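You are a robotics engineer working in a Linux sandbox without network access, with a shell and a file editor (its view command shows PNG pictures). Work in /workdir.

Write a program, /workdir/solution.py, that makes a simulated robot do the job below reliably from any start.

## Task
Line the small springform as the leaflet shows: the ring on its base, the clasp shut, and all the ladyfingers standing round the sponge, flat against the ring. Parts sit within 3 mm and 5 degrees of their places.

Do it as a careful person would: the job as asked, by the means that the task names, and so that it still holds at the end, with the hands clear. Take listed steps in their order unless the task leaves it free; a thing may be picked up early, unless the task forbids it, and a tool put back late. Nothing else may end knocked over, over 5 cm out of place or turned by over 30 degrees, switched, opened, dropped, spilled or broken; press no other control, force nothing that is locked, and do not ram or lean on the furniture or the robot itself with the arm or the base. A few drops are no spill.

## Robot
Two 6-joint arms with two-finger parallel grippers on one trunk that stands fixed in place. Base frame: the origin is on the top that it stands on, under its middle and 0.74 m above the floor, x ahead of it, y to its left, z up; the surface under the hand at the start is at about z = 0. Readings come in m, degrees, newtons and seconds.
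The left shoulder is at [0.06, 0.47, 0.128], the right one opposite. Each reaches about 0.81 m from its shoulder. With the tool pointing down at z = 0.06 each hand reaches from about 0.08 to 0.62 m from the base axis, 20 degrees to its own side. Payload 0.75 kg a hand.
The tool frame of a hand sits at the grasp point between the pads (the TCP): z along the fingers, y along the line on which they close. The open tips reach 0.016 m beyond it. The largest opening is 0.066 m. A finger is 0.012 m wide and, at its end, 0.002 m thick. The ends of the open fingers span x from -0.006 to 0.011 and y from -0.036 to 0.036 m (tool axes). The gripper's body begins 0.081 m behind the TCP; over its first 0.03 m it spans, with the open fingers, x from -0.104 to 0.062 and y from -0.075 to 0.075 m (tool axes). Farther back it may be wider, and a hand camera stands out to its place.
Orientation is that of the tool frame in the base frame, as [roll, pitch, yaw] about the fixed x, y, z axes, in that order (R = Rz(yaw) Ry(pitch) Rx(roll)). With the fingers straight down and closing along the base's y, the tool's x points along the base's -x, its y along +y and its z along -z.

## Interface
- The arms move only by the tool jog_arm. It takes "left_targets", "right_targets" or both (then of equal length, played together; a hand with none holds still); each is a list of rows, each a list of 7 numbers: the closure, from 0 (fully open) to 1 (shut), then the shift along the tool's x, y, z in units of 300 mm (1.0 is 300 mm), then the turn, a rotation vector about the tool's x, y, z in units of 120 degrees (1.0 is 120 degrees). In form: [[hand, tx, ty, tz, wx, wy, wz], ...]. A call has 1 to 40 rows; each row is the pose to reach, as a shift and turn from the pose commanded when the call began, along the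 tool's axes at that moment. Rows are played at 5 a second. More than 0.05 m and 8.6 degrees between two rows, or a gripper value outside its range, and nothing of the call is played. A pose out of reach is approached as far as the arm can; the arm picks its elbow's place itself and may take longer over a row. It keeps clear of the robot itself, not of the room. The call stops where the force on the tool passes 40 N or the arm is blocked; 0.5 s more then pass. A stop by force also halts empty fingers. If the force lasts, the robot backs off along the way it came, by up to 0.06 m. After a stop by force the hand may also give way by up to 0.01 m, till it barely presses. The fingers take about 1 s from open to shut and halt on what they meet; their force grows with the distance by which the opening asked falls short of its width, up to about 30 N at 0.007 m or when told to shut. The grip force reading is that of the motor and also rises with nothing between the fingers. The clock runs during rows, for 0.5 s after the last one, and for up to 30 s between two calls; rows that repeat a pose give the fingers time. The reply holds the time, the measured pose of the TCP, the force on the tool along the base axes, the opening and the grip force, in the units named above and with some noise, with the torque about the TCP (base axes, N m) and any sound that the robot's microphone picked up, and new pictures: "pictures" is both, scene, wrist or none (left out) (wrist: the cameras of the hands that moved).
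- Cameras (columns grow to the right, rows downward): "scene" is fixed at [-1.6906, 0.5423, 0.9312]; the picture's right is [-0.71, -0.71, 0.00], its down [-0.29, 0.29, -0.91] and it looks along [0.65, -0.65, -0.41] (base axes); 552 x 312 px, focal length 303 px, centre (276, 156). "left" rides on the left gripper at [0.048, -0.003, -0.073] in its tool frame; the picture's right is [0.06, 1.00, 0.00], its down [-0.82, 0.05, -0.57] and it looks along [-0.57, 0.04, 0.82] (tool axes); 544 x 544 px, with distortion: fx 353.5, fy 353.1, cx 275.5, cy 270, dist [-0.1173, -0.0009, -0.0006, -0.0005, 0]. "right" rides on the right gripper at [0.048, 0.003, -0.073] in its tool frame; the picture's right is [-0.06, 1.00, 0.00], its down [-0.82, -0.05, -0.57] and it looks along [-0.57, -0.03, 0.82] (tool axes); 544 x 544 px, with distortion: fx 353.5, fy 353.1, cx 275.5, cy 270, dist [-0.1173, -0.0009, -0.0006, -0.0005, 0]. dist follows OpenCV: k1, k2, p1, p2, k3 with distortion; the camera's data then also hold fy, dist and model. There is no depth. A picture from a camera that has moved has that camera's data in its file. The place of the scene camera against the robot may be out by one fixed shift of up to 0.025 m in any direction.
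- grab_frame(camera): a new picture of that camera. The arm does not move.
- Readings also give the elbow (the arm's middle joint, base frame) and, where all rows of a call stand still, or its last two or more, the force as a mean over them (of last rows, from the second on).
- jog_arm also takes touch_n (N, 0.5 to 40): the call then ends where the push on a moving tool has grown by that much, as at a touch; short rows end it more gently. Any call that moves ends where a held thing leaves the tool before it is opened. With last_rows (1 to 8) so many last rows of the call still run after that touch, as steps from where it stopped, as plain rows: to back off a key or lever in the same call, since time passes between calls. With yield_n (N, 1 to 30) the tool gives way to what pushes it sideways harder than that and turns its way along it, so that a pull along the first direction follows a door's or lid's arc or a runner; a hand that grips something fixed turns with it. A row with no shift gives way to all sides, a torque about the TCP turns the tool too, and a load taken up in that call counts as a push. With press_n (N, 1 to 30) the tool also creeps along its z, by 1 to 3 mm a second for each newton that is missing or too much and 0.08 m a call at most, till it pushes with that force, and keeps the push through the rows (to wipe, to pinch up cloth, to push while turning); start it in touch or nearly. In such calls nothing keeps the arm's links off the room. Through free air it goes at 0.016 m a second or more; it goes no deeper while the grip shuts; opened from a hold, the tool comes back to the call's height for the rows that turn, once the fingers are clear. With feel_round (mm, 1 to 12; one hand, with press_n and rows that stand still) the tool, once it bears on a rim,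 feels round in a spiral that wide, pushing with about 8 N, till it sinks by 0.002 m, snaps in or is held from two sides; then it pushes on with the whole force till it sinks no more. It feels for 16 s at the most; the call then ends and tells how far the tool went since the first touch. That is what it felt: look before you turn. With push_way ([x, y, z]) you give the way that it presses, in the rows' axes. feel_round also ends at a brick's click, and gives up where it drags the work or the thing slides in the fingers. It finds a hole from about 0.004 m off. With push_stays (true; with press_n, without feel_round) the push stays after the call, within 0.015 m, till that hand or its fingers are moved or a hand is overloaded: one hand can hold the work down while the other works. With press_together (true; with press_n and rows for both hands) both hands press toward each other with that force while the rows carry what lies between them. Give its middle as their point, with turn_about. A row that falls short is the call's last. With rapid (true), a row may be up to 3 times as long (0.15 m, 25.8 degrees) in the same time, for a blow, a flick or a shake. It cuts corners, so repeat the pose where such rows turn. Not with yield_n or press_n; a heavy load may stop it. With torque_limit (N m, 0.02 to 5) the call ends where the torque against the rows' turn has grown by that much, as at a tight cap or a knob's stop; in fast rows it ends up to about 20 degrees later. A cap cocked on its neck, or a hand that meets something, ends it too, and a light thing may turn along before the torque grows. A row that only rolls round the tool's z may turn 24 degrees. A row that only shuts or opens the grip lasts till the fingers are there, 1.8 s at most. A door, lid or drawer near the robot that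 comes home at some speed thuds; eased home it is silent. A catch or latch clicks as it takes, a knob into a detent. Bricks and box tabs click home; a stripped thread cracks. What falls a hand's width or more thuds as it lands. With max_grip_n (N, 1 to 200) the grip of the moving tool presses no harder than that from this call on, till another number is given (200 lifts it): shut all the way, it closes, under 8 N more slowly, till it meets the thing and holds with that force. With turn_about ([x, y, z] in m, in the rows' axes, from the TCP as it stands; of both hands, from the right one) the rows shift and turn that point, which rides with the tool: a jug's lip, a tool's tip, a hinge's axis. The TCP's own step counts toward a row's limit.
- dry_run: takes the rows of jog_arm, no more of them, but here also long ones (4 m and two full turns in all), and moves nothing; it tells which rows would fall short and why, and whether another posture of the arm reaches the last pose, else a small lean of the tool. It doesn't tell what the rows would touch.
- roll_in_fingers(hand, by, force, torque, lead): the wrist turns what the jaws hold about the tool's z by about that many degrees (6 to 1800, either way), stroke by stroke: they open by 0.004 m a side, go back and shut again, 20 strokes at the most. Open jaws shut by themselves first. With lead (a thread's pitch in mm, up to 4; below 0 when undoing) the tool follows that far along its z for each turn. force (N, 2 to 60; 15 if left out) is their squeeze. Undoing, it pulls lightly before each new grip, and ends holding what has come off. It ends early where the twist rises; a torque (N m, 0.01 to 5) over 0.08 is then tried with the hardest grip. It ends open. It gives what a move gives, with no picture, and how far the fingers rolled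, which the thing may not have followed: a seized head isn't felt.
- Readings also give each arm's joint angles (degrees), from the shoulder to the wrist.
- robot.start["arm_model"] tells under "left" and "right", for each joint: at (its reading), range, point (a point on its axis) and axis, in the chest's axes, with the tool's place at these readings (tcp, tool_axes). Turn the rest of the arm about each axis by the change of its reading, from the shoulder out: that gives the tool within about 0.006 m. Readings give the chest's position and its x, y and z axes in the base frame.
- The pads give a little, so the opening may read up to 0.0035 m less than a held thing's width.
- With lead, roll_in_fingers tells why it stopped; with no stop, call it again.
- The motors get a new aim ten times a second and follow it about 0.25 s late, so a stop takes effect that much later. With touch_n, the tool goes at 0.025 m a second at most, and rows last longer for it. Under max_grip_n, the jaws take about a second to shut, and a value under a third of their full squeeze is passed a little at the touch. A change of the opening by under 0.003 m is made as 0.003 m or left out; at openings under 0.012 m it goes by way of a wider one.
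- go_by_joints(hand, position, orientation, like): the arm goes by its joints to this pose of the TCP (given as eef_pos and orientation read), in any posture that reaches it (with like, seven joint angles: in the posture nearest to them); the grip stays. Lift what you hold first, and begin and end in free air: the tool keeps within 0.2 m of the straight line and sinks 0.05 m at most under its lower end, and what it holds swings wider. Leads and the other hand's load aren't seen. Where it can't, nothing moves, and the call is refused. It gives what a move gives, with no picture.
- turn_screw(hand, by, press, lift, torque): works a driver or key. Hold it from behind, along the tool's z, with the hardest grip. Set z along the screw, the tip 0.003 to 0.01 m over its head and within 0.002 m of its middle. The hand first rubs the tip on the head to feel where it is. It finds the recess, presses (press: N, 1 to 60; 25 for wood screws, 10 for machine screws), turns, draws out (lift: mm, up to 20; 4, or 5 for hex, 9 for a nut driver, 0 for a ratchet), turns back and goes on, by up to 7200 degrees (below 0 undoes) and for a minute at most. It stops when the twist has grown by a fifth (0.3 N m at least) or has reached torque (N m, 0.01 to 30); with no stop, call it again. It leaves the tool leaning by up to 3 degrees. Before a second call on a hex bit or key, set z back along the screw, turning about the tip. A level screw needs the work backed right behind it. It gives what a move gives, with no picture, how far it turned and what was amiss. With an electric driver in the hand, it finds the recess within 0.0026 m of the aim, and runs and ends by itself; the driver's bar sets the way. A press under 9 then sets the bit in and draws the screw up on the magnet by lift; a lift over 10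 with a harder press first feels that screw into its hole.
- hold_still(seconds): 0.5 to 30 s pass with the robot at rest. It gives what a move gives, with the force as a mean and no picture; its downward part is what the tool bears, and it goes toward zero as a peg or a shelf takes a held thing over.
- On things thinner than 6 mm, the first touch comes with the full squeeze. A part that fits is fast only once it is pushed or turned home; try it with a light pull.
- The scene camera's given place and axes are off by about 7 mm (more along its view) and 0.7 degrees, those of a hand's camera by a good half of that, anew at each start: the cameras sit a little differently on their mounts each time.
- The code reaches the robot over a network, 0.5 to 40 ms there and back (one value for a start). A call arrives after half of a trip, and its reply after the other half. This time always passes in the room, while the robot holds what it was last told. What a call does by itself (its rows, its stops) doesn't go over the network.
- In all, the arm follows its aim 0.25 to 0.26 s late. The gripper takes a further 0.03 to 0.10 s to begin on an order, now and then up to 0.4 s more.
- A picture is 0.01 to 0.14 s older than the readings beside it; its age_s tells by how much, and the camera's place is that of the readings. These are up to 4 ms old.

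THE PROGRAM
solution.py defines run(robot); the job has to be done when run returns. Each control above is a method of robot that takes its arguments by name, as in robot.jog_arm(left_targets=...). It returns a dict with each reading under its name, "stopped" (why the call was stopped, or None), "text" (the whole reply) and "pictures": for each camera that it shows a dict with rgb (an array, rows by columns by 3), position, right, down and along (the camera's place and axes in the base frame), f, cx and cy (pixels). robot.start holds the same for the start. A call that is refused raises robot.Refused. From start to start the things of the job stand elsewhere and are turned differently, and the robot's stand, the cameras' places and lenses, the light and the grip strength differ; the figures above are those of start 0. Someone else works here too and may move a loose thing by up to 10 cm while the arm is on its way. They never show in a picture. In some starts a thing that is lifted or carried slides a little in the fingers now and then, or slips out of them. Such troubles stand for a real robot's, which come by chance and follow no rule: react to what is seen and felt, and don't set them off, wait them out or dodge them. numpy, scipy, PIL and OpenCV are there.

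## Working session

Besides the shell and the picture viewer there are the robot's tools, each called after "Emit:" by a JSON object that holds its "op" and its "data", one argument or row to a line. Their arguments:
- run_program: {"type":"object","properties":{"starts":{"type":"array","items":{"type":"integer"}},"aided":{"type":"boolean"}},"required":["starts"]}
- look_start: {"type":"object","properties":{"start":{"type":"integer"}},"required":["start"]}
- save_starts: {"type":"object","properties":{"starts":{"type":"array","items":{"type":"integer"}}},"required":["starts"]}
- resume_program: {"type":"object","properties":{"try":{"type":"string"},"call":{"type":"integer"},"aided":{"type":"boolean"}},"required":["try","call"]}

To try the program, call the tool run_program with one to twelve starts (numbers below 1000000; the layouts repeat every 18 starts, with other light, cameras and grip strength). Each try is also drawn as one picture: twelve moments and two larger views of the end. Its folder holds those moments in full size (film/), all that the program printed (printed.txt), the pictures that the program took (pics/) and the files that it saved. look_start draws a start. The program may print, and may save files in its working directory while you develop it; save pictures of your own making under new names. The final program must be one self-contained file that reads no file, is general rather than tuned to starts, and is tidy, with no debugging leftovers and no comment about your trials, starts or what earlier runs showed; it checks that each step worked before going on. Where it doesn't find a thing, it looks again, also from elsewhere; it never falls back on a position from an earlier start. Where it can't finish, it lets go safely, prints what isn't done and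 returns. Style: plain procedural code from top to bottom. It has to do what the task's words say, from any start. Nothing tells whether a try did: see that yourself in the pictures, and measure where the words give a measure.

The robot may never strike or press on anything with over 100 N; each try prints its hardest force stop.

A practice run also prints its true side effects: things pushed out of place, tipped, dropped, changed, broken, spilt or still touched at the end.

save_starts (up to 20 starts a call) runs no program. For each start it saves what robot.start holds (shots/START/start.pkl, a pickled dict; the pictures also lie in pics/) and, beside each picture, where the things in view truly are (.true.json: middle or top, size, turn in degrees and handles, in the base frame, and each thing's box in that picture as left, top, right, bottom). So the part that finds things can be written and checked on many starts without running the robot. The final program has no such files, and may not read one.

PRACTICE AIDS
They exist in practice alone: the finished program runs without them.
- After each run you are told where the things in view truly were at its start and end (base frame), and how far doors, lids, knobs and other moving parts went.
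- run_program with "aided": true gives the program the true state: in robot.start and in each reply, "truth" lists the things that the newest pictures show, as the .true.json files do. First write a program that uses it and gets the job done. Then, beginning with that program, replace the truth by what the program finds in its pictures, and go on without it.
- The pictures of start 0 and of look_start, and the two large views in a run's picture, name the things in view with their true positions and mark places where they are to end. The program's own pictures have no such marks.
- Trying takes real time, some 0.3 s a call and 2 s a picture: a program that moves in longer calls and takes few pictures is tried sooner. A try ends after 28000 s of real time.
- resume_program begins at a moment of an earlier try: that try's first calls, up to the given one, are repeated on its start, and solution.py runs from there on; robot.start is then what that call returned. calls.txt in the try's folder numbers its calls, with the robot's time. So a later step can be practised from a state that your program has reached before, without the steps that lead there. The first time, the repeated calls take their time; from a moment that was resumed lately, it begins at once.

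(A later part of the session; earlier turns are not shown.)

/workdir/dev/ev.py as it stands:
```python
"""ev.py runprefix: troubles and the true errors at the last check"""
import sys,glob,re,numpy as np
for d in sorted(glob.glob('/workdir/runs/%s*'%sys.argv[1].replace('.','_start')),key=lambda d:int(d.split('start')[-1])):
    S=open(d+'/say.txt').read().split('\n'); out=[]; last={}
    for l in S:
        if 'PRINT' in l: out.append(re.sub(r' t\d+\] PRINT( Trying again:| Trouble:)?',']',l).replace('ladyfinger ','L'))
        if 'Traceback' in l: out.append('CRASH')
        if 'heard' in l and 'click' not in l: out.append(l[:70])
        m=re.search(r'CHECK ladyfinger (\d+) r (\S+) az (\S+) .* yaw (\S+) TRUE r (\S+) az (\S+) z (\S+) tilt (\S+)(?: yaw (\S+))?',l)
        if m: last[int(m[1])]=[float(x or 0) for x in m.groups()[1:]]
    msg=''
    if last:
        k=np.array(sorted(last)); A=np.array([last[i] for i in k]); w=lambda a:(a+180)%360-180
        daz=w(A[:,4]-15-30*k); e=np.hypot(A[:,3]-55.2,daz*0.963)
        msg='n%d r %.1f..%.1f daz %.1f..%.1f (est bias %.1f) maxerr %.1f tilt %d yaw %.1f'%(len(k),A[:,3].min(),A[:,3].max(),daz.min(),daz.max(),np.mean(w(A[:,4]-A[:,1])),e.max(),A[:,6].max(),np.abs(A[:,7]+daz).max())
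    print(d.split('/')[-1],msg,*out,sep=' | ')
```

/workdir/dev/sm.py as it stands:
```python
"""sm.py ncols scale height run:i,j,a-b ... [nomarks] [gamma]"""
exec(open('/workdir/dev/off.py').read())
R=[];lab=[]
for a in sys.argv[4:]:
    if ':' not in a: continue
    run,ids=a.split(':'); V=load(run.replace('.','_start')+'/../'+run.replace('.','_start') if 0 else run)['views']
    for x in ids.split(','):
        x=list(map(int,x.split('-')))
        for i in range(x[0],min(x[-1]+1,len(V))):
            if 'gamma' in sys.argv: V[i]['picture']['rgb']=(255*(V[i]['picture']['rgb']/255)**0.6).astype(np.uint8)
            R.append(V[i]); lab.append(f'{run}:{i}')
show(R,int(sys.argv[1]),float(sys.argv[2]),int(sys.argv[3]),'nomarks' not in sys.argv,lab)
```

Emit:
{"op": "run_program", "data": {
  "starts": [47,48,49,50,51,52,53,54],
  "aided": true
}}

```text
start 47: the program ran to its end; ended at 486 s after 396 calls; force stops 0; side effects: none; picture: runs/034_start47/film.png
truly, at the start (base frame, m): small pan base middle [0.33, 0.038, 0.015], turned 135.0 degrees; small pan ring middle [0.285, 0.294, 0.026], turned -160.0 degrees; ladyfinger middle [0.328, -0.301, 0.052], turned -178.0 degrees; ladyfinger middle [0.327, -0.265, 0.052], turned -178.0 degrees; ladyfinger middle [0.325, -0.229, 0.052], turned -178.0 degrees; ladyfinger middle [0.324, -0.193, 0.052], turned -178.0 degrees; ladyfinger middle [0.322, -0.157, 0.052], turned -178.0 degrees; ladyfinger middle [0.321, -0.121, 0.052], turned -178.0 degrees; ladyfinger middle [0.272, -0.303, 0.052], turned -178.0 degrees; ladyfinger middle [0.271, -0.267, 0.052], turned -178.0 degrees; ladyfinger middle [0.269, -0.231, 0.052], turned -178.0 degrees; ladyfinger middle [0.268, -0.195, 0.052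], turned -178.0 degrees; ladyfinger middle [0.266, -0.159, 0.052], turned -178.0 degrees; ladyfinger middle [0.265, -0.123, 0.052], turned -178.0 degrees; biscuit rack middle [0.297, -0.212, 0.015], turned -88.0 degrees; striped tea towel middle [0.37, -0.43, 0.023], its own corners [[0.37, -0.462, 0.001], [0.48, -0.37, 0.009], [0.367, -0.375, 0.039], [0.214, -0.519, 0.001]], 21% lying open
truly, at the end (base frame, m): small pan base middle [0.159, -0.099, 0.015], turned 136.0 degrees; small pan ring middle [0.16, -0.097, 0.029], turned -135.0 degrees; ladyfinger middle [0.134, -0.147, 0.049], turned 149.0 degrees; ladyfinger middle [0.113, -0.125, 0.049], turned 119.0 degrees; ladyfinger middle [0.104, -0.096, 0.049], turned -91.0 degrees; ladyfinger middle [0.112, -0.07, 0.049], turned -121.0 degrees; ladyfinger middle [0.133, -0.05, 0.049], turned -151.0 degrees; ladyfinger middle [0.161, -0.043, 0.049], turned 178.0 degrees; ladyfinger middle [0.188, -0.051, 0.049], turned 149.0 degrees; ladyfinger middle [0.208, -0.073, 0.049], turned 118.0 degrees; ladyfinger middle [0.215, -0.099, 0.049], turned -91.0 degrees; ladyfinger middle [0.207, -0.126, 0.049], turned -121.0 degrees; ladyfinger middle [0.186, -0.147, 0.049], turned -151.0 degrees; ladyfinger middle [0.159, -0.154, 0.049], turned -178.0 degrees; small pan clasp middle [0.12, -0.039, 0.031], turned to 0.0 degrees (shut 0.0, open 90.0); biscuit rack middle [0.289, -0.226, 0.015], turned -87.0 degrees
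truly, parts that move: small pan clasp turns from 0 (shut) to 90 (open) degrees: 90 at the start, -0 to 90 on the way, 0 at the end
Trouble: ladyfinger 8 is not at its place
The springform is lined.

start 48: the program ran to its end; ended at 512 s after 408 calls; force stops 0; side effects: none; picture: runs/034_start48/film.png
truly, at the start (base frame, m): small pan base middle [0.278, -0.035, 0.015], turned -132.0 degrees; small pan ring middle [0.354, 0.208, 0.026], turned -83.0 degrees; ladyfinger middle [0.335, -0.361, 0.052], turned -179.0 degrees; ladyfinger middle [0.334, -0.325, 0.052], turned -179.0 degrees; ladyfinger middle [0.333, -0.289, 0.052], turned -179.0 degrees; ladyfinger middle [0.332, -0.253, 0.052], turned -179.0 degrees; ladyfinger middle [0.332, -0.217, 0.052], turned -179.0 degrees; ladyfinger middle [0.331, -0.181, 0.052], turned -179.0 degrees; ladyfinger middle [0.279, -0.362, 0.052], turned -179.0 degrees; ladyfinger middle [0.278, -0.326, 0.052], turned -179.0 degrees; ladyfinger middle [0.277, -0.29, 0.052], turned -179.0 degrees; ladyfinger middle [0.276, -0.254, 0.052], turned -179.0 degrees; ladyfinger middle [0.276, -0.218, 0.052], turned -179.0 degrees; ladyfinger middle [0.275, -0.182, 0.052], turned -179.0 degrees; striped tea towel middle [0.37, -0.48, 0.023], its own corners [[0.37, -0.512, 0.001], [0.48, -0.42, 0.009], [0.367, -0.425, 0.039], [0.214, -0.569, 0.001]], 21% lying open; biscuit rack middle [0.305, -0.272, 0.015], turned -89.0 degrees
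truly, at the end (base frame, m): small pan base middle [0.192, -0.066, 0.015], turned -137.0 degrees; small pan ring middle [0.191, -0.066, 0.029], turned -141.0 degrees; ladyfinger middle [0.16, -0.113, 0.049], turned 144.0 degrees; ladyfinger middle [0.142, -0.089, 0.049], turned 114.0 degrees; ladyfinger middle [0.137, -0.061, 0.049], turned -97.0 degrees; ladyfinger middle [0.147, -0.034, 0.049], turned -126.0 degrees; ladyfinger middle [0.17, -0.017, 0.049], turned -155.0 degrees; ladyfinger middle [0.196, -0.012, 0.049], turned 175.0 degrees; ladyfinger middle [0.224, -0.021, 0.049], turned 144.0 degrees; ladyfinger middle [0.242, -0.043, 0.049], turned 115.0 degrees; ladyfinger middle [0.246, -0.071, 0.049], turned -97.0 degrees; ladyfinger middle [0.237, -0.098, 0.049], turned -125.0 degrees; ladyfinger middle [0.215, -0.115, 0.049], turned -155.0 degrees; ladyfinger middle [0.187, -0.121, 0.049], turned 176.0 degrees; small pan clasp middle [0.157, -0.004, 0.031], turned to 0.0 degrees (shut 0.0, open 90.0); biscuit rack middle [0.298, -0.279, 0.015], turned -88.0 degrees
truly, parts that move: small pan clasp turns from 0 (shut) to 90 (open) degrees: 90 at the start, -0 to 90 on the way, 0 at the end
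The springform is lined.

start 49: the program ran to its end; ended at 789 s after 626 calls; force stops 0; side effects: ladyfinger broken; picture: runs/034_start49/film.png
truly, at the start (base frame, m): small pan base middle [0.287, 0.147, 0.015], turned -97.0 degrees; small pan ring middle [0.331, 0.391, 0.026], turned -114.0 degrees; ladyfinger middle [0.309, -0.295, 0.052], turned 174.0 degrees; ladyfinger middle [0.313, -0.259, 0.052], turned 174.0 degrees; ladyfinger middle [0.317, -0.223, 0.052], turned 174.0 degrees; ladyfinger middle [0.321, -0.187, 0.052], turned 174.0 degrees; ladyfinger middle [0.325, -0.152, 0.052], turned 174.0 degrees; ladyfinger middle [0.329, -0.116, 0.052], turned 174.0 degrees; ladyfinger middle [0.254, -0.289, 0.052], turned 174.0 degrees; ladyfinger middle [0.258, -0.253, 0.052], turned 174.0 degrees; ladyfinger middle [0.262, -0.217, 0.052], turned 174.0 degrees; ladyfinger middle [0.266, -0.181, 0.052], turned 174.0 degrees; ladyfinger middle [0.27, -0.145, 0.052], turned 174.0 degrees; ladyfinger middle [0.273, -0.11, 0.052], turned 174.0 degrees; springform leaflet middle [0.538, 0.035, 0.133], turned -106.0 degrees; biscuit rack middle [0.291, -0.202, 0.015], turned -96.0 degrees
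truly, at the end (base frame, m): small pan base middle [0.167, -0.09, 0.015], turned -89.0 degrees; small pan ring middle [0.166, -0.091, 0.029], turned -116.0 degrees; ladyfinger middle [-11.006, 13.294, -60.7], turned 170.0 degrees; ladyfinger middle [0.13, -0.132, 0.049], turned 138.0 degrees; ladyfinger middle [0.115, -0.107, 0.049], turned 106.0 degrees; ladyfinger middle [0.113, -0.079, 0.049], turned -100.0 degrees; ladyfinger middle [0.125, -0.055, 0.049], turned -131.0 degrees; ladyfinger middle [0.148, -0.039, 0.049], turned -160.0 degrees; ladyfinger middle [0.177, -0.036, 0.049], turned 170.0 degrees; ladyfinger middle [0.202, -0.047, 0.049], turned 143.0 degrees; ladyfinger middle [0.218, -0.07, 0.049], turned 113.0 degrees; ladyfinger middle [0.222, -0.097, 0.049], turned -101.0 degrees; ladyfinger middle [0.21, -0.126, 0.049], turned -129.0 degrees; ladyfinger middle [0.187, -0.142, 0.049], turned -161.0 degrees; small pan clasp middle [0.109, -0.048, 0.031], turned to 0.0 degrees (shut 0.0, open 90.0); biscuit rack middle [0.283, -0.215, 0.015], turned -96.0 degrees
truly, parts that move: small pan clasp turns from 0 (shut) to 90 (open) degrees: 90 at the start, -0 to 90 on the way, 0 at the end
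Trouble: ladyfinger 5 is not at its place
Trouble: ladyfinger 12 is not at its place
Trouble: the ladyfinger 12 is not between the fingers
Trouble: ladyfinger 12 was not found
Trouble: the ladyfinger 12 is not between the fingers
Trouble: ladyfinger 12 was not found
Trouble: the ladyfinger 12 is not between the fingers
Trouble: ladyfinger 12 was not found
Trouble: the ladyfinger 12 is not between the fingers
Trouble: ladyfinger 12 was not found
Trouble: the ladyfinger 12 is not between the fingers
Trouble: ladyfinger 12 was not found
Trouble: the ladyfinger 12 is not between the fingers
Trouble: ladyfinger 1 is not at its place
Trouble: ladyfinger 3 is not at its place
Trouble: ladyfingers had shifted and were set again
Not done: 1 of the ladyfingers are not in the pan.

start 50: the program ran to its end; ended at 479 s after 381 calls; force stops 0; side effects: none; picture: runs/034_start50/film.png
truly, at the start (base frame, m): small pan base middle [0.291, 0.027, 0.015], turned 145.0 degrees; small pan ring middle [0.223, 0.346, 0.026], turned -74.0 degrees; ladyfinger middle [0.437, -0.281, 0.052], turned -154.0 degrees; ladyfinger middle [0.422, -0.248, 0.052], turned -154.0 degrees; ladyfinger middle [0.406, -0.216, 0.052], turned -154.0 degrees; ladyfinger middle [0.39, -0.184, 0.052], turned -154.0 degrees; ladyfinger middle [0.374, -0.151, 0.052], turned -154.0 degrees; ladyfinger middle [0.358, -0.119, 0.052], turned -154.0 degrees; ladyfinger middle [0.387, -0.305, 0.052], turned -154.0 degrees; ladyfinger middle [0.371, -0.273, 0.052], turned -154.0 degrees; ladyfinger middle [0.355, -0.241, 0.052], turned -154.0 degrees; ladyfinger middle [0.34, -0.208, 0.052], turned -154.0 degrees; ladyfinger middle [0.324, -0.176, 0.052], turned -154.0 degrees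; ladyfinger middle [0.308, -0.144, 0.052], turned -154.0 degrees; striped tea towel middle [0.37, -0.43, 0.023], its own corners [[0.37, -0.462, 0.001], [0.48, -0.37, 0.009], [0.367, -0.375, 0.039], [0.214, -0.519, 0.001]], 21% lying open; biscuit rack middle [0.373, -0.212, 0.015], turned -64.0 degrees
truly, at the end (base frame, m): small pan base middle [0.178, -0.07, 0.015], turned 148.0 degrees; small pan ring middle [0.177, -0.069, 0.029], turned -139.0 degrees; ladyfinger middle [0.147, -0.115, 0.049], turned 147.0 degrees; ladyfinger middle [0.128, -0.094, 0.049], turned 115.0 degrees; ladyfinger middle [0.123, -0.065, 0.049], turned -95.0 degrees; ladyfinger middle [0.132, -0.038, 0.049], turned -124.0 degrees; ladyfinger middle [0.154, -0.019, 0.049], turned -154.0 degrees; ladyfinger middle [0.182, -0.014, 0.049], turned 176.0 degrees; ladyfinger middle [0.209, -0.024, 0.049], turned 146.0 degrees; ladyfinger middle [0.226, -0.046, 0.049], turned 117.0 degrees; ladyfinger middle [0.231, -0.074, 0.049], turned -94.0 degrees; ladyfinger middle [0.224, -0.099, 0.049], turned -124.0 degrees; ladyfinger middle [0.203, -0.119, 0.049], turned -154.0 degrees; ladyfinger middle [0.176, -0.124, 0.049], turned 177.0 degrees; small pan clasp middle [0.141, -0.008, 0.031], turned to 0.0 degrees (shut 0.0, open 90.0); biscuit rack middle [0.371, -0.214, 0.015], turned -63.0 degrees
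truly, parts that move: small pan clasp turns from 0 (shut) to 90 (open) degrees: 90 at the start, -0 to 90 on the way, 0 at the end
The springform is lined.

start 51: the program ran to its end; ended at 472 s after 392 calls; force stops 0; side effects: none; picture: runs/034_start51/film.png
truly, at the start (base frame, m): small pan base middle [0.318, 0.032, 0.015], turned -147.0 degrees; small pan ring middle [0.272, 0.42, 0.026], turned -170.0 degrees; ladyfinger middle [0.342, -0.31, 0.052], turned 174.0 degrees; ladyfinger middle [0.346, -0.274, 0.052], turned 174.0 degrees; ladyfinger middle [0.35, -0.239, 0.052], turned 174.0 degrees; ladyfinger middle [0.353, -0.203, 0.052], turned 174.0 degrees; ladyfinger middle [0.357, -0.167, 0.052], turned 174.0 degrees; ladyfinger middle [0.361, -0.131, 0.052], turned 174.0 degrees; ladyfinger middle [0.286, -0.304, 0.052], turned 174.0 degrees; ladyfinger middle [0.29, -0.268, 0.052], turned 174.0 degrees; ladyfinger middle [0.294, -0.233, 0.052], turned 174.0 degrees; ladyfinger middle [0.298, -0.197, 0.052], turned 174.0 degrees; ladyfinger middle [0.301, -0.161, 0.052], turned 174.0 degrees; ladyfinger middle [0.305, -0.125, 0.052], turned 174.0 degrees; biscuit rack middle [0.324, -0.218, 0.015], turned -96.0 degrees; springform leaflet middle [0.576, 0.073, 0.133], turned -87.0 degrees
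truly, at the end (base frame, m): small pan base middle [0.191, -0.062, 0.015], turned -140.0 degrees; small pan ring middle [0.19, -0.062, 0.029], turned -128.0 degrees; ladyfinger middle [0.171, -0.113, 0.049], turned 158.0 degrees; ladyfinger middle [0.147, -0.095, 0.049], turned 127.0 degrees; ladyfinger middle [0.137, -0.069, 0.049], turned 99.0 degrees; ladyfinger middle [0.14, -0.042, 0.049], turned -113.0 degrees; ladyfinger middle [0.158, -0.02, 0.049], turned -142.0 degrees; ladyfinger middle [0.184, -0.008, 0.049], turned -172.0 degrees; ladyfinger middle [0.213, -0.011, 0.049], turned 158.0 degrees; ladyfinger middle [0.234, -0.028, 0.049], turned 127.0 degrees; ladyfinger middle [0.246, -0.057, 0.049], turned 96.0 degrees; ladyfinger middle [0.242, -0.083, 0.049], turned -113.0 degrees; ladyfinger middle [0.225, -0.106, 0.049], turned -142.0 degrees; ladyfinger middle [0.198, -0.116, 0.049], turned -172.0 degrees; small pan clasp middle [0.143, -0.009, 0.031], turned to 0.0 degrees (shut 0.0, open 90.0); biscuit rack middle [0.32, -0.225, 0.015], turned -95.0 degrees
truly, parts that move: small pan clasp turns from 0 (shut) to 90 (open) degrees: 90 at the start, -0 to 90 on the way, 0 at the end
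The springform is lined.

start 52: the program ran to its end; ended at 475 s after 374 calls; force stops 0; side effects: none; picture: runs/034_start52/film.png
truly, at the start (base frame, m): small pan base middle [0.29, 0.042, 0.015], turned -177.0 degrees; small pan ring middle [0.306, 0.253, 0.026], turned -46.0 degrees; ladyfinger middle [0.402, -0.403, 0.052], turned -168.0 degrees; ladyfinger middle [0.395, -0.368, 0.052], turned -168.0 degrees; ladyfinger middle [0.388, -0.333, 0.052], turned -168.0 degrees; ladyfinger middle [0.38, -0.297, 0.052], turned -168.0 degrees; ladyfinger middle [0.373, -0.262, 0.052], turned -168.0 degrees; ladyfinger middle [0.366, -0.227, 0.052], turned -168.0 degrees; ladyfinger middle [0.347, -0.415, 0.052], turned -168.0 degrees; ladyfinger middle [0.34, -0.379, 0.052], turned -168.0 degrees; ladyfinger middle [0.333, -0.344, 0.052], turned -168.0 degrees; ladyfinger middle [0.326, -0.309, 0.052], turned -168.0 degrees; ladyfinger middle [0.318, -0.274, 0.052], turned -168.0 degrees; ladyfinger middle [0.311, -0.238, 0.052], turned -168.0 degrees; biscuit rack middle [0.357, -0.321, 0.015], turned -78.0 degrees; striped tea towel middle [0.37, -0.53, 0.023], its own corners [[0.37, -0.562, 0.001], [0.48, -0.47, 0.009], [0.367, -0.475, 0.039], [0.214, -0.619, 0.001]], 21% lying open
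truly, at the end (base frame, m): small pan base middle [0.212, -0.078, 0.015], turned -172.0 degrees; small pan ring middle [0.212, -0.077, 0.029], turned -127.0 degrees; ladyfinger middle [0.192, -0.13, 0.049], turned 160.0 degrees; ladyfinger middle [0.17, -0.113, 0.049], turned 128.0 degrees; ladyfinger middle [0.157, -0.086, 0.049], turned -82.0 degrees; ladyfinger middle [0.161, -0.057, 0.049], turned -112.0 degrees; ladyfinger middle [0.177, -0.036, 0.049], turned -141.0 degrees; ladyfinger middle [0.203, -0.023, 0.049], turned -172.0 degrees; ladyfinger middle [0.232, -0.026, 0.049], turned 159.0 degrees; ladyfinger middle [0.255, -0.043, 0.049], turned 129.0 degrees; ladyfinger middle [0.265, -0.07, 0.049], turned 99.0 degrees; ladyfinger middle [0.263, -0.097, 0.049], turned -111.0 degrees; ladyfinger middle [0.247, -0.12, 0.049], turned -140.0 degrees; ladyfinger middle [0.221, -0.131, 0.049], turned -171.0 degrees; small pan clasp middle [0.163, -0.025, 0.031], turned to 0.0 degrees (shut 0.0, open 90.0); biscuit rack middle [0.351, -0.323, 0.015], turned -79.0 degrees
truly, parts that move: small pan clasp turns from 0 (shut) to 90 (open) degrees: 90 at the start, -0 to 90 on the way, 0 at the end
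Trouble: ladyfinger 9 is not at its place
The springform is lined.

start 53: the program ran to its end; ended at 462 s after 375 calls; force stops 0; side effects: none; picture: runs/034_start53/film.png
truly, at the start (base frame, m): small pan base middle [0.348, 0.061, 0.015], turned 143.0 degrees; small pan ring middle [0.324, 0.339, 0.026], turned -127.0 degrees; ladyfinger middle [0.308, -0.292, 0.052], turned 167.0 degrees; ladyfinger middle [0.316, -0.257, 0.052], turned 167.0 degrees; ladyfinger middle [0.324, -0.222, 0.052], turned 167.0 degrees; ladyfinger middle [0.332, -0.187, 0.052], turned 167.0 degrees; ladyfinger middle [0.34, -0.152, 0.052], turned 167.0 degrees; ladyfinger middle [0.348, -0.117, 0.052], turned 167.0 degrees; ladyfinger middle [0.253, -0.28, 0.052], turned 167.0 degrees; ladyfinger middle [0.261, -0.244, 0.052], turned 167.0 degrees; ladyfinger middle [0.269, -0.209, 0.052], turned 167.0 degrees; ladyfinger middle [0.278, -0.174, 0.052], turned 167.0 degrees; ladyfinger middle [0.286, -0.139, 0.052], turned 167.0 degrees; ladyfinger middle [0.294, -0.104, 0.052], turned 167.0 degrees; biscuit rack middle [0.301, -0.198, 0.015], turned -103.0 degrees; springform leaflet middle [0.585, 0.03, 0.133], turned -93.0 degrees
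truly, at the end (base frame, m): small pan base middle [0.147, -0.08, 0.015], turned 146.0 degrees; small pan ring middle [0.146, -0.08, 0.029], turned -124.0 degrees; ladyfinger middle [0.13, -0.131, 0.049], turned 161.0 degrees; ladyfinger middle [0.105, -0.115, 0.049], turned 131.0 degrees; ladyfinger middle [0.092, -0.091, 0.049], turned -79.0 degrees; ladyfinger middle [0.094, -0.062, 0.049], turned -109.0 degrees; ladyfinger middle [0.11, -0.04, 0.049], turned -139.0 degrees; ladyfinger middle [0.136, -0.027, 0.049], turned -168.0 degrees; ladyfinger middle [0.164, -0.028, 0.049], turned 162.0 degrees; ladyfinger middle [0.187, -0.043, 0.049], turned 131.0 degrees; ladyfinger middle [0.2, -0.069, 0.049], turned -78.0 degrees; ladyfinger middle [0.2, -0.097, 0.049], turned -108.0 degrees; ladyfinger middle [0.184, -0.121, 0.049], turned -138.0 degrees; ladyfinger middle [0.158, -0.134, 0.049], turned -168.0 degrees; small pan clasp middle [0.095, -0.03, 0.031], turned to 0.0 degrees (shut 0.0, open 90.0); biscuit rack middle [0.293, -0.21, 0.015], turned -103.0 degrees
truly, parts that move: small pan clasp turns from 0 (shut) to 90 (open) degrees: 90 at the start, -0 to 90 on the way, 0 at the end
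The springform is lined.

start 54: the program ran to its end; ended at 486 s after 388 calls; force stops 0; side effects: none; picture: runs/034_start54/film.png
truly, at the start (base frame, m): small pan base middle [0.344, 0.09, 0.015], turned -75.0 degrees; small pan ring middle [0.309, 0.411, 0.026], turned -70.0 degrees; ladyfinger middle [0.356, -0.295, 0.052], turned -180.0 degrees; ladyfinger middle [0.356, -0.259, 0.052], turned -180.0 degrees; ladyfinger middle [0.356, -0.223, 0.052], turned -180.0 degrees; ladyfinger middle [0.356, -0.187, 0.052], turned -180.0 degrees; ladyfinger middle [0.356, -0.151, 0.052], turned -180.0 degrees; ladyfinger middle [0.356, -0.115, 0.052], turned -180.0 degrees; ladyfinger middle [0.3, -0.295, 0.052], turned -180.0 degrees; ladyfinger middle [0.3, -0.259, 0.052], turned -180.0 degrees; ladyfinger middle [0.3, -0.223, 0.052], turned -180.0 degrees; ladyfinger middle [0.3, -0.187, 0.052], turned -180.0 degrees; ladyfinger middle [0.3, -0.151, 0.052], turned -180.0 degrees; ladyfinger middle [0.3, -0.115, 0.052], turned -180.0 degrees; biscuit rack middle [0.328, -0.205, 0.015], turned -90.0 degrees; striped tea towel middle [0.37, -0.43, 0.023], its own corners [[0.37, -0.462, 0.001], [0.48, -0.37, 0.009], [0.367, -0.375, 0.039], [0.214, -0.519, 0.001]], 21% lying open
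truly, at the end (base frame, m): small pan base middle [0.144, -0.08, 0.015], turned -77.0 degrees; small pan ring middle [0.144, -0.079, 0.029], turned -128.0 degrees; ladyfinger middle [0.123, -0.131, 0.049], turned 158.0 degrees; ladyfinger middle [0.1, -0.113, 0.049], turned 128.0 degrees; ladyfinger middle [0.089, -0.087, 0.049], turned -83.0 degrees; ladyfinger middle [0.092, -0.059, 0.049], turned -113.0 degrees; ladyfinger middle [0.109, -0.037, 0.049], turned -143.0 degrees; ladyfinger middle [0.135, -0.025, 0.049], turned -172.0 degrees; ladyfinger middle [0.165, -0.029, 0.049], turned 157.0 degrees; ladyfinger middle [0.187, -0.045, 0.049], turned 127.0 degrees; ladyfinger middle [0.199, -0.071, 0.049], turned -83.0 degrees; ladyfinger middle [0.194, -0.101, 0.049], turned -112.0 degrees; ladyfinger middle [0.176, -0.123, 0.049], turned -143.0 degrees; ladyfinger middle [0.151, -0.133, 0.049], turned -172.0 degrees; small pan clasp middle [0.096, -0.026, 0.031], turned to 0.0 degrees (shut 0.0, open 90.0); biscuit rack middle [0.325, -0.208, 0.015], turned -90.0 degrees
truly, parts that move: small pan clasp turns from 0 (shut) to 90 (open) degrees: 90 at the start, -0 to 90 on the way, 0 at the end; cream bakery box lid flap turns from 90 (shut) to 0 (open) degrees: 0 at the start, 0 to 0 on the way, 0 at the end; cream bakery box right lid wing turns from 90 (shut) to 0 (open) degrees: 0 at the start, 0 to 0 on the way, 0 at the end; cream bakery box lid turns from 90 (shut) to 0 (open) degrees: 0 at the start, 0 to 0 on the way, 0 at the end; cream bakery box back wall turns from 90 (shut) to 0 (open) degrees: -0 at the start, -0 to -0 on the way, -0 at the end; cream bakery box left lid wing turns from 90 (shut) to 0 (open) degrees: 0 at the start, 0 to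 0 on the way, 0 at the end; cream bakery box right side turns from 90 (shut) to 0 (open) degrees: 0 at the start, 0 to 0 on the way, 0 at the end
Trouble: the ring has been moved
The springform is lined.
```

```bash
cd /workdir/dev; python3 ev.py 034 | cut -c1-420; grep -n "CHECK ladyfinger 11" ../runs/034_start49/say.txt | head -3 | cut -c1-40
```

```text
034_start47 | n12 r 52.8..56.1 daz -3.1..2.5 (est bias -0.6) maxerr 3.0 tilt 0 yaw 2.0 | [c286 v98] L8 is not at its place | [c396 v138] The springform is lined.
034_start48 | n12 r 53.7..56.9 daz 0.2..1.8 (est bias 1.0) maxerr 2.4 tilt 3 yaw 2.0 | [c408 v144] The springform is lined.
034_start49 | n12 r 54.4..56.1 daz -0.9..3.7 (est bias 0.9) maxerr 3.6 tilt 5 yaw 4.0 | [c210 v73] L5 is not at its place | [c395 v141] L12 is not at its place | [c398 v142 t466] !! None ['heard: crash'] | [c404 v142] the L12 is not between the fingers | [c413 v145] L12 was not found | [c422 v146] the L12 is not between the fingers | [c431 v149] L12 was not found | [c440 v150] the L12 is not between the fingers | [c4
034_start50 | n12 r 53.2..56.4 daz -1.2..1.9 (est bias 0.2) maxerr 2.2 tilt 0 yaw 1.0 | [c381 v133] The springform is lined.
034_start51 | n12 r 53.4..55.6 daz -1.8..1.6 (est bias 0.8) maxerr 2.1 tilt 0 yaw 2.0 | [c392 v143] The springform is lined.
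034_start52 | n12 r 53.6..55.7 daz -0.4..1.8 (est bias 1.0) maxerr 2.1 tilt 0 yaw 2.0 | [c291 v105] L9 is not at its place | [c374 v135] The springform is lined.
034_start53 | n12 r 53.8..56.1 daz -1.2..1.8 (est bias 0.7) maxerr 1.9 tilt 0 yaw 1.0 | [c375 v135] The springform is lined.
034_start54 | n12 r 53.5..56.1 daz -0.3..2.3 (est bias 1.0) maxerr 2.3 tilt 0 yaw 1.0 | [c9 v5] the ring has been moved | [c388 v140] The springform is lined.
871:[c370 v132 t433]    CHECK ladyfinger
887:[c374 v133 t437]    CHECK ladyfinger
1789:[c506 v165 t635]    CHECK ladyfinge
```

```bash
cd /workdir/dev && grep -E "^\[c(37[0-9]|38[0-9]|39[0-9]|40[0-4]) " ../runs/034_start49/say.txt | grep -v "fit ladyfinger [2-9] \|fit rack\|fit ladyfinger 10\|unseen" | cut -c1-190; grep "CHECK" ../runs/034_start49/say.txt | head -24 | cut -c1-170
```

```text
[c370 v132 t433]   fit ladyfinger 11 OK n45 q0.98 chi0 d0.0 (4.1 -0.4 35.2 | 0.4 177.9 -0.8) right
[c370 v132 t433]   fit base OK n44 q1.00 chi0 d0.1 (167.6 -89.5 0.1 yaw -95.9 lean 0.0) 
[c370 v132 t433]    CHECK ladyfinger 11 r 55.2 az -15.0 z 56.5 out -0.1 tang 0.4 yaw 0.1 TRUE r 54.6 az -15.3 z 57 tilt 0 yaw 0.3 dtool 0.3 0.6
[c372 v132 t435] grip right (19.7, 8.4) {} w 19.1 f 0.1 F [1.1, 1.9, 2.6]
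[c373 v132 t437] move right [ 135.  -133.6  135. ] yaw -42 err [ 1.3 -0.8  0. ] [-0.3 -0.2  0. ] F [-0.7, -0.8, -4.6] w 19.1
[c374 v133 t437]   fit base OK n88 q0.98 chi2 d0.8 (167.5 -89.7 0.1 yaw -95.9 lean 0.0) 
[c374 v133 t437]   fit ladyfinger 11 OK n53 q1.00 chi0 d0.6 (51.5 -14.8 45.7 yaw 75.4 lean 0.9) ring
[c374 v133 t437]   fit ladyfinger 11 OK n53 q1.00 chi0 d0.6 (51.7 -14.3 45.3 yaw 75.5 lean 0.0) ring
[c374 v133 t437]    CHECK ladyfinger 11 r 54.4 az -15.2 z 49.1 out 0.0 tang 0.1 yaw 0.6 TRUE r 54.6 az -15.3 z 49 tilt 0 yaw 0.3 dtool 0.1 -0.1
[c375 v133 t440] move right [ 311.2 -307.7  133. ] yaw -6 err [-3.7 -3.7  0.3] [ 0.3 -0.5 -0.1] F [-5.8, -2.5, -1.1] w 26.2
[c376 v134 t440]   fit ladyfinger 12 OK n60 q1.00 chi0 d0.4 (89.7 27.7 52.0 yaw 90.2 lean 0.1) rack
[c377 v134 t442] move right [ 310.5 -308.2  110. ] yaw -6 err [ 2.3  0.5 -1. ] [0.2 0.3 0.4] F [0.6, -0.7, 2.6] w 26.2
[c378 v135 t442]   fit ladyfinger 12 OK n79 q1.00 chi0 d0.1 (89.7 27.7 52.0 yaw 90.2 lean 0.2) rack
[c379 v135 t443] move right [ 310.5 -308.2   87.9] yaw -6 err [ 2.2  0.5 -0.6] [0.1 0.1 0.6] F [1.3, 0.8, 3.3] w 20.2
[c380 v135 t444] grip right (np.float64(11.0),) {'rows': 1} w 11.3 f 0.0 F [1.9, 0.1, 2.1]
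[c381 v135 t445] grip right (0, 8.4) {} w 9.2 f 9.1 F [1.8, 0.0, 2.3]
[c382 v135 t448] move right [ 312.2 -308.4  178. ] yaw -5 err [-0.3 -2.   1.8] [-0.   0.1 -0.4] F [-1.1, 0.4, -5.4] w 9.2
[c383 v136 t448]   fit ladyfinger 12 OK n70 q1.00 chi1 d1.6 (4.5 -0.0 35.1 | -0.3 178.3 -1.2) right
[c384 v136 t451] move right [ 163.6 -137.7  176. ] yaw -11 err [-2.2  2.2 -1. ] [-0.1  0.4  0.6] F [-2.0, -8.3, -3.4] w 9.2
[c385 v137 t451]   fit ladyfinger 12 OK n69 q0.94 chi1 d0.4 (4.5 -0.1 34.8 | -0.7 177.9 -0.9) right
[c385 v137 t451]   fit base OK n106 q1.00 chi3 d3.5 (168.1 -89.0 0.1 yaw -95.8 lean 0.0) 
[c385 v137 t451]   fit ladyfinger 11 OK n39 q1.00 chi2 d0.3 (51.9 -14.2 45.3 yaw 74.7 lean 0.3) ring
[c386 v137 t454] move right [ 164.3 -138.   125.6] yaw -11 err [0.9 1.5 0.2] [0.1 0.  0.3] F [-0.2, 0.9, 4.1] w 9.2
[c387 v138 t454]   fit ladyfinger 12 OK n66 q0.98 chi0 d0.0 (4.7 -0.2 34.8 | -0.2 178.0 -0.9) right
[c387 v138 t454]   fit base OK n62 q1.00 chi0 d0.5 (168.2 -89.2 0.1 yaw -95.8 lean 0.0) 
[c387 v138 t454]   fit ladyfinger 11 OK n62 q1.00 chi2 d0.5 (51.9 -14.3 45.5 yaw 74.4 lean 0.3) ring
[c388 v138 t456] move right [ 163.3 -142.9  108.6] yaw -11 err [1.2 0.3 0.1] [ 0.1 -0.2  0.4] F [0.1, 1.4, 2.0] w 9.2
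[c389 v139 t456]   fit ladyfinger 12 OK n52 q1.00 chi1 d0.3 (4.9 -0.2 34.7 | -0.2 178.3 -0.9) right
[c389 v139 t456]   fit base OK n72 q1.00 chi1 d0.4 (168.2 -89.1 0.1 yaw -95.8 lean 0.0) 
[c389 v139 t456]   fit ladyfinger 11 OK n74 q0.96 chi1 d0.2 (51.8 -14.4 45.5 yaw 74.5 lean 0.2) ring
[c391 v140 t457]   fit ladyfinger 12 OK n37 q1.00 chi1 d0.1 (4.9 -0.2 34.6 | 0.2 178.3 -0.8) right
[c391 v140 t457]   fit base OK n35 q1.00 chi1 d0.4 (168.1 -89.0 0.1 yaw -95.8 lean 0.0) 
[c391 v140 t457]   fit ladyfinger 11 OK n98 q0.85 chi0 d0.2 (51.9 -14.3 45.5 yaw 74.5 lean 0.2) ring
[c391 v140 t457]    CHECK ladyfinger 12 r 54.8 az 15.2 z 55.9 out -0.0 tang 0.1 yaw 0.5 TRUE r 53.9 az 15.3 z 56 tilt 0 yaw 0.7 dtool -0.1 0.9
[c393 v140 t460] grip right (19.7, 8.4) {} w 19.1 f 0.0 F [-0.8, -0.9, 3.0]
[c394 v140 t462] move right [ 161.  -145.1  135. ] yaw -11 err [-0.2 -3.  -1. ] [-0.4 -0.  -0.4] F [-0.5, -0.7, -5.0] w 19.1
[c395 v141 t462]   fit base OK n86 q1.00 chi0 d0.3 (168.1 -89.1 0.1 yaw -95.8 lean 0.0) 
[c395 v141 t462]   fit ladyfinger 1 OK n23 q1.00 chi0 d0.3 (37.4 39.7 45.7 yaw 135.4 lean 0.3) ring
[c395 v141 t462]   fit ladyfinger 11 OK n49 q0.88 chi0 d0.1 (51.9 -14.3 45.5 yaw 74.5 lean 0.2) ring
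[c395 v141 t462]   fit ladyfinger 12 OK n58 q1.00 chi7 d1.0 (53.5 14.0 45.2 yaw 106.0 lean 4.9) ring
[c395 v141 t462]   fit ladyfinger 12 OK n55 q0.82 chi9 d1.3 (54.8 14.0 45.2 yaw 105.7 lean 2.7) ring
[c395 v141 t462]    CHECK ladyfinger 12 r 57.3 az 14.1 z 49.1 out 2.7 tang 0.1 yaw 1.6 TRUE r 55.1 az 14.5 z 49 tilt 5 yaw 1.5 dtool -0.4 2.2
[c395 v141 t462] PRINT Trouble: ladyfinger 12 is not at its place
[c396 v141 t463] move right [ 163.3 -129.2  130. ] yaw -12 err [-2.4 -0.6 -2.4] [-0.1  0.1  0.1] F [-2.2, -8.1, -1.3] w 48.3
[c397 v142 t463]   fit base OK n80 q1.00 chi0 d0.3 (168.0 -89.2 0.1 yaw -95.8 lean 0.1) 
[c397 v142 t463]   fit ladyfinger 1 OK n73 q0.95 chi4 d0.3 (37.4 39.4 45.7 yaw 135.4 lean 0.3) ring
[c397 v142 t463]   fit ladyfinger 11 OK n61 q0.98 chi1 d0.2 (51.7 -14.3 45.7 yaw 74.5 lean 0.3) ring
[c397 v142 t463]   fit ladyfinger 12 FAIL n63 q0.79 chi16 d0.0 (54.6 14.0 45.2 yaw 105.7 lean 2.6) ring
[c398 v142 t466] !! None ['heard: crash']
[c398 v142 t466] move right [ 163.2 -128.7   85. ] yaw -12 err [1.4 2.  1.8] [ 0.2 -0.1 -0.3] F [-0.6, 1.1, 3.6] w 48.3
[c399 v142 t468] move right [ 162.3 -132.6   85. ] yaw -12 err [0.2 1.4 0.9] [ 0.2 -0.4  0. ] F [2.4, 7.8, -1.5] w 39.1
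[c400 v142 t469] move right [ 161.5 -136.5   85. ] yaw -12 err [-0.1  0.5  1.8] [ 0.1 -0.2 -0.3] F [2.1, 8.3, -0.8] w 30.8
[c401 v142 t470] move right [ 160.6 -140.4   85. ] yaw -12 err [ 1.   0.4 -0. ] [ 0.  -0.3 -0.4] F [0.9, 8.0, -0.4] w 24.8
[c402 v142 t471] move right [ 159.8 -143.8   85. ] yaw -12 err [-0.5  0.  -0.1] [-0.1 -0.1 -0.3] F [3.9, 8.1, -0.5] w 16.1
[c403 v142 t471] grip right (np.float64(11.0),) {'rows': 1} w 11.0 f 0.0 F [2.3, 6.5, 0.0]
[c404 v142 t473] grip right (0, 8.4) {} w 0.0 f 6.6 F [1.4, 1.9, -0.9]
[c404 v142 t473] PRINT Trouble: the ladyfinger 12 is not between the fingers
[c111 v36 t149]    CHECK ladyfinger 1 r 55.0 az 46.5 z 55.4 out 0.0 tang -0.2 yaw -0.6 TRUE r 55.0 az 45.1 z 56 tilt 0 yaw 0.9 dtool 1.3 -0.0
[c115 v37 t153]    CHECK ladyfinger 1 r 55.0 az 46.5 z 49.1 out 0.3 tang 0.1 yaw 0.1 TRUE r 54.1 az 45.4 z 49 tilt 2 yaw 0.6 dtool 1.0 0.9
[c132 v44 t171]    CHECK ladyfinger 2 r 53.9 az 75.7 z 56.3 out -0.1 tang -0.1 yaw 0.2 TRUE r 53.2 az 74.8 z 56 tilt 0 yaw 1.2 dtool 0.8 0.7
[c136 v45 t175]    CHECK ladyfinger 2 r 55.6 az 75.7 z 49.1 out 0.1 tang -0.0 yaw 0.3 TRUE r 55.3 az 75.4 z 49 tilt 0 yaw 0.6 dtool 0.3 0.3
[c153 v52 t195]    CHECK ladyfinger 3 r 53.9 az 107.2 z 56.1 out 0.2 tang -0.4 yaw -1.8 TRUE r 53.6 az 107.4 z 56 tilt 0 yaw -2.4 dtool -0.2 0.3
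[c155 v53 t196]    CHECK ladyfinger 3 r 54.7 az 106.6 z 53.8 out 0.0 tang -0.4 yaw -1.2 TRUE r 53.8 az 106.4 z 54 tilt 0 yaw -1.4 dtool 0.2 0.9
[c159 v54 t200]    CHECK ladyfinger 3 r 54.8 az 105.8 z 49.1 out 0.2 tang -0.0 yaw 0.7 TRUE r 53.9 az 105.3 z 49 tilt 0 yaw -0.3 dtool 0.4 0.8
[c177 v61 t221]    CHECK ladyfinger 4 r 56.1 az 135.9 z 56.0 out 0.0 tang -0.4 yaw -0.8 TRUE r 55.4 az 136.1 z 56 tilt 0 yaw -1.1 dtool 0.1 -0.7
[c179 v62 t222]    CHECK ladyfinger 4 r 55.5 az 135.3 z 53.6 out 0.3 tang -0.2 yaw -0.4 TRUE r 54.1 az 135.4 z 53 tilt 0 yaw -0.4 dtool 0.1 -1.4
[c183 v63 t226]    CHECK ladyfinger 4 r 54.8 az 135.0 z 49.2 out 0.2 tang -0.2 yaw 0.0 TRUE r 54.1 az 135.4 z 49 tilt 0 yaw -0.4 dtool 0.5 -0.7
[c201 v70 t247]    CHECK ladyfinger 5 r 55.4 az 164.2 z 56.5 out 0.5 tang -0.2 yaw 0.6 TRUE r 54.6 az 164.7 z 55 tilt 1 yaw 0.3 dtool 0.5 -0.7
[c204 v71 t250]    CHECK ladyfinger 5 r 53.8 az 165.1 z 53.7 out 0.8 tang 0.1 yaw -0.5 TRUE r 54.7 az 166.2 z 53 tilt 1 yaw -1.2 dtool 1.0 0.9
[c206 v72 t251]    CHECK ladyfinger 5 r 54.3 az 165.7 z 51.7 out 0.4 tang -0.2 yaw -1.2 TRUE r 54.7 az 166.2 z 51 tilt 1 yaw -1.2 dtool 0.5 0.3
[c210 v73 t255]    CHECK ladyfinger 5 r 45.6 az 164.7 z 47.8 out -19.3 tang 0.1 yaw 1.0 TRUE r 46.1 az 165.4 z 48 tilt 20 yaw -0.4 dtool 0.6 0.4
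[c220 v75 t266]    CHECK ladyfinger 5 r 56.1 az 164.6 z 49.9 out -0.2 tang -0.1 yaw -0.3 TRUE r 56.0 az 164.6 z 49 tilt 0 yaw 0.4 dtool 0.0 -0.1
[c223 v76 t268]    CHECK ladyfinger 5 r 56.6 az 164.4 z 49.3 out 0.8 tang -0.2 yaw 0.1 TRUE r 56.7 az 165.3 z 49 tilt 1 yaw -0.3 dtool 0.9 0.1
[c241 v83 t290]    CHECK ladyfinger 6 r 55.0 az -162.2 z 57.0 out -0.0 tang -0.4 yaw -2.1 TRUE r 55.6 az -162.3 z 56 tilt 0 yaw -1.7 dtool -0.1 0.6
[c243 v84 t291]    CHECK ladyfinger 6 r 55.0 az -164.0 z 53.9 out -0.1 tang -0.3 yaw -0.8 TRUE r 55.7 az -163.3 z 53 tilt 0 yaw -1.7 dtool 0.7 0.7
[c246 v85 t294]    CHECK ladyfinger 6 r 53.3 az -166.2 z 52.6 out 0.6 tang -0.6 yaw 1.0 TRUE r 54.1 az -165.7 z 51 tilt 1 yaw 0.7 dtool 0.4 0.9
[c248 v86 t295]    CHECK ladyfinger 6 r 55.2 az -165.8 z 52.8 out 0.1 tang -0.1 yaw 0.8 TRUE r 56.1 az -165.3 z 51 tilt 1 yaw 0.3 dtool 0.4 0.9
[c252 v87 t300]    CHECK ladyfinger 6 r 54.9 az -166.2 z 49.3 out -1.0 tang -0.3 yaw 3.1 TRUE r 55.1 az -165.5 z 49 tilt 1 yaw 1.5 dtool 0.7 0.2
[c271 v94 t321]    CHECK ladyfinger 7 r 56.9 az -135.6 z 57.6 out 0.5 tang 0.1 yaw 1.1 TRUE r 57.2 az -134.6 z 56 tilt 1 yaw 0.6 dtool 0.9 0.4
[c273 v95 t322]    CHECK ladyfinger 7 r 55.8 az -135.0 z 52.0 out 0.3 tang 0.3 yaw 0.2 TRUE r 56.3 az -134.3 z 51 tilt 1 yaw 0.3 dtool 0.7 0.5
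[c277 v96 t327]    CHECK ladyfinger 7 r 53.7 az -135.0 z 49.3 out -1.4 tang -0.2 yaw 1.0 TRUE r 55.4 az -133.9 z 49 tilt 1 yaw -1.1 dtool 1.0 1.7
```

```bash
cd /workdir/dev && python3 sm.py 3 0.9 544 034.49:137-142
```

```text
(no output)
```

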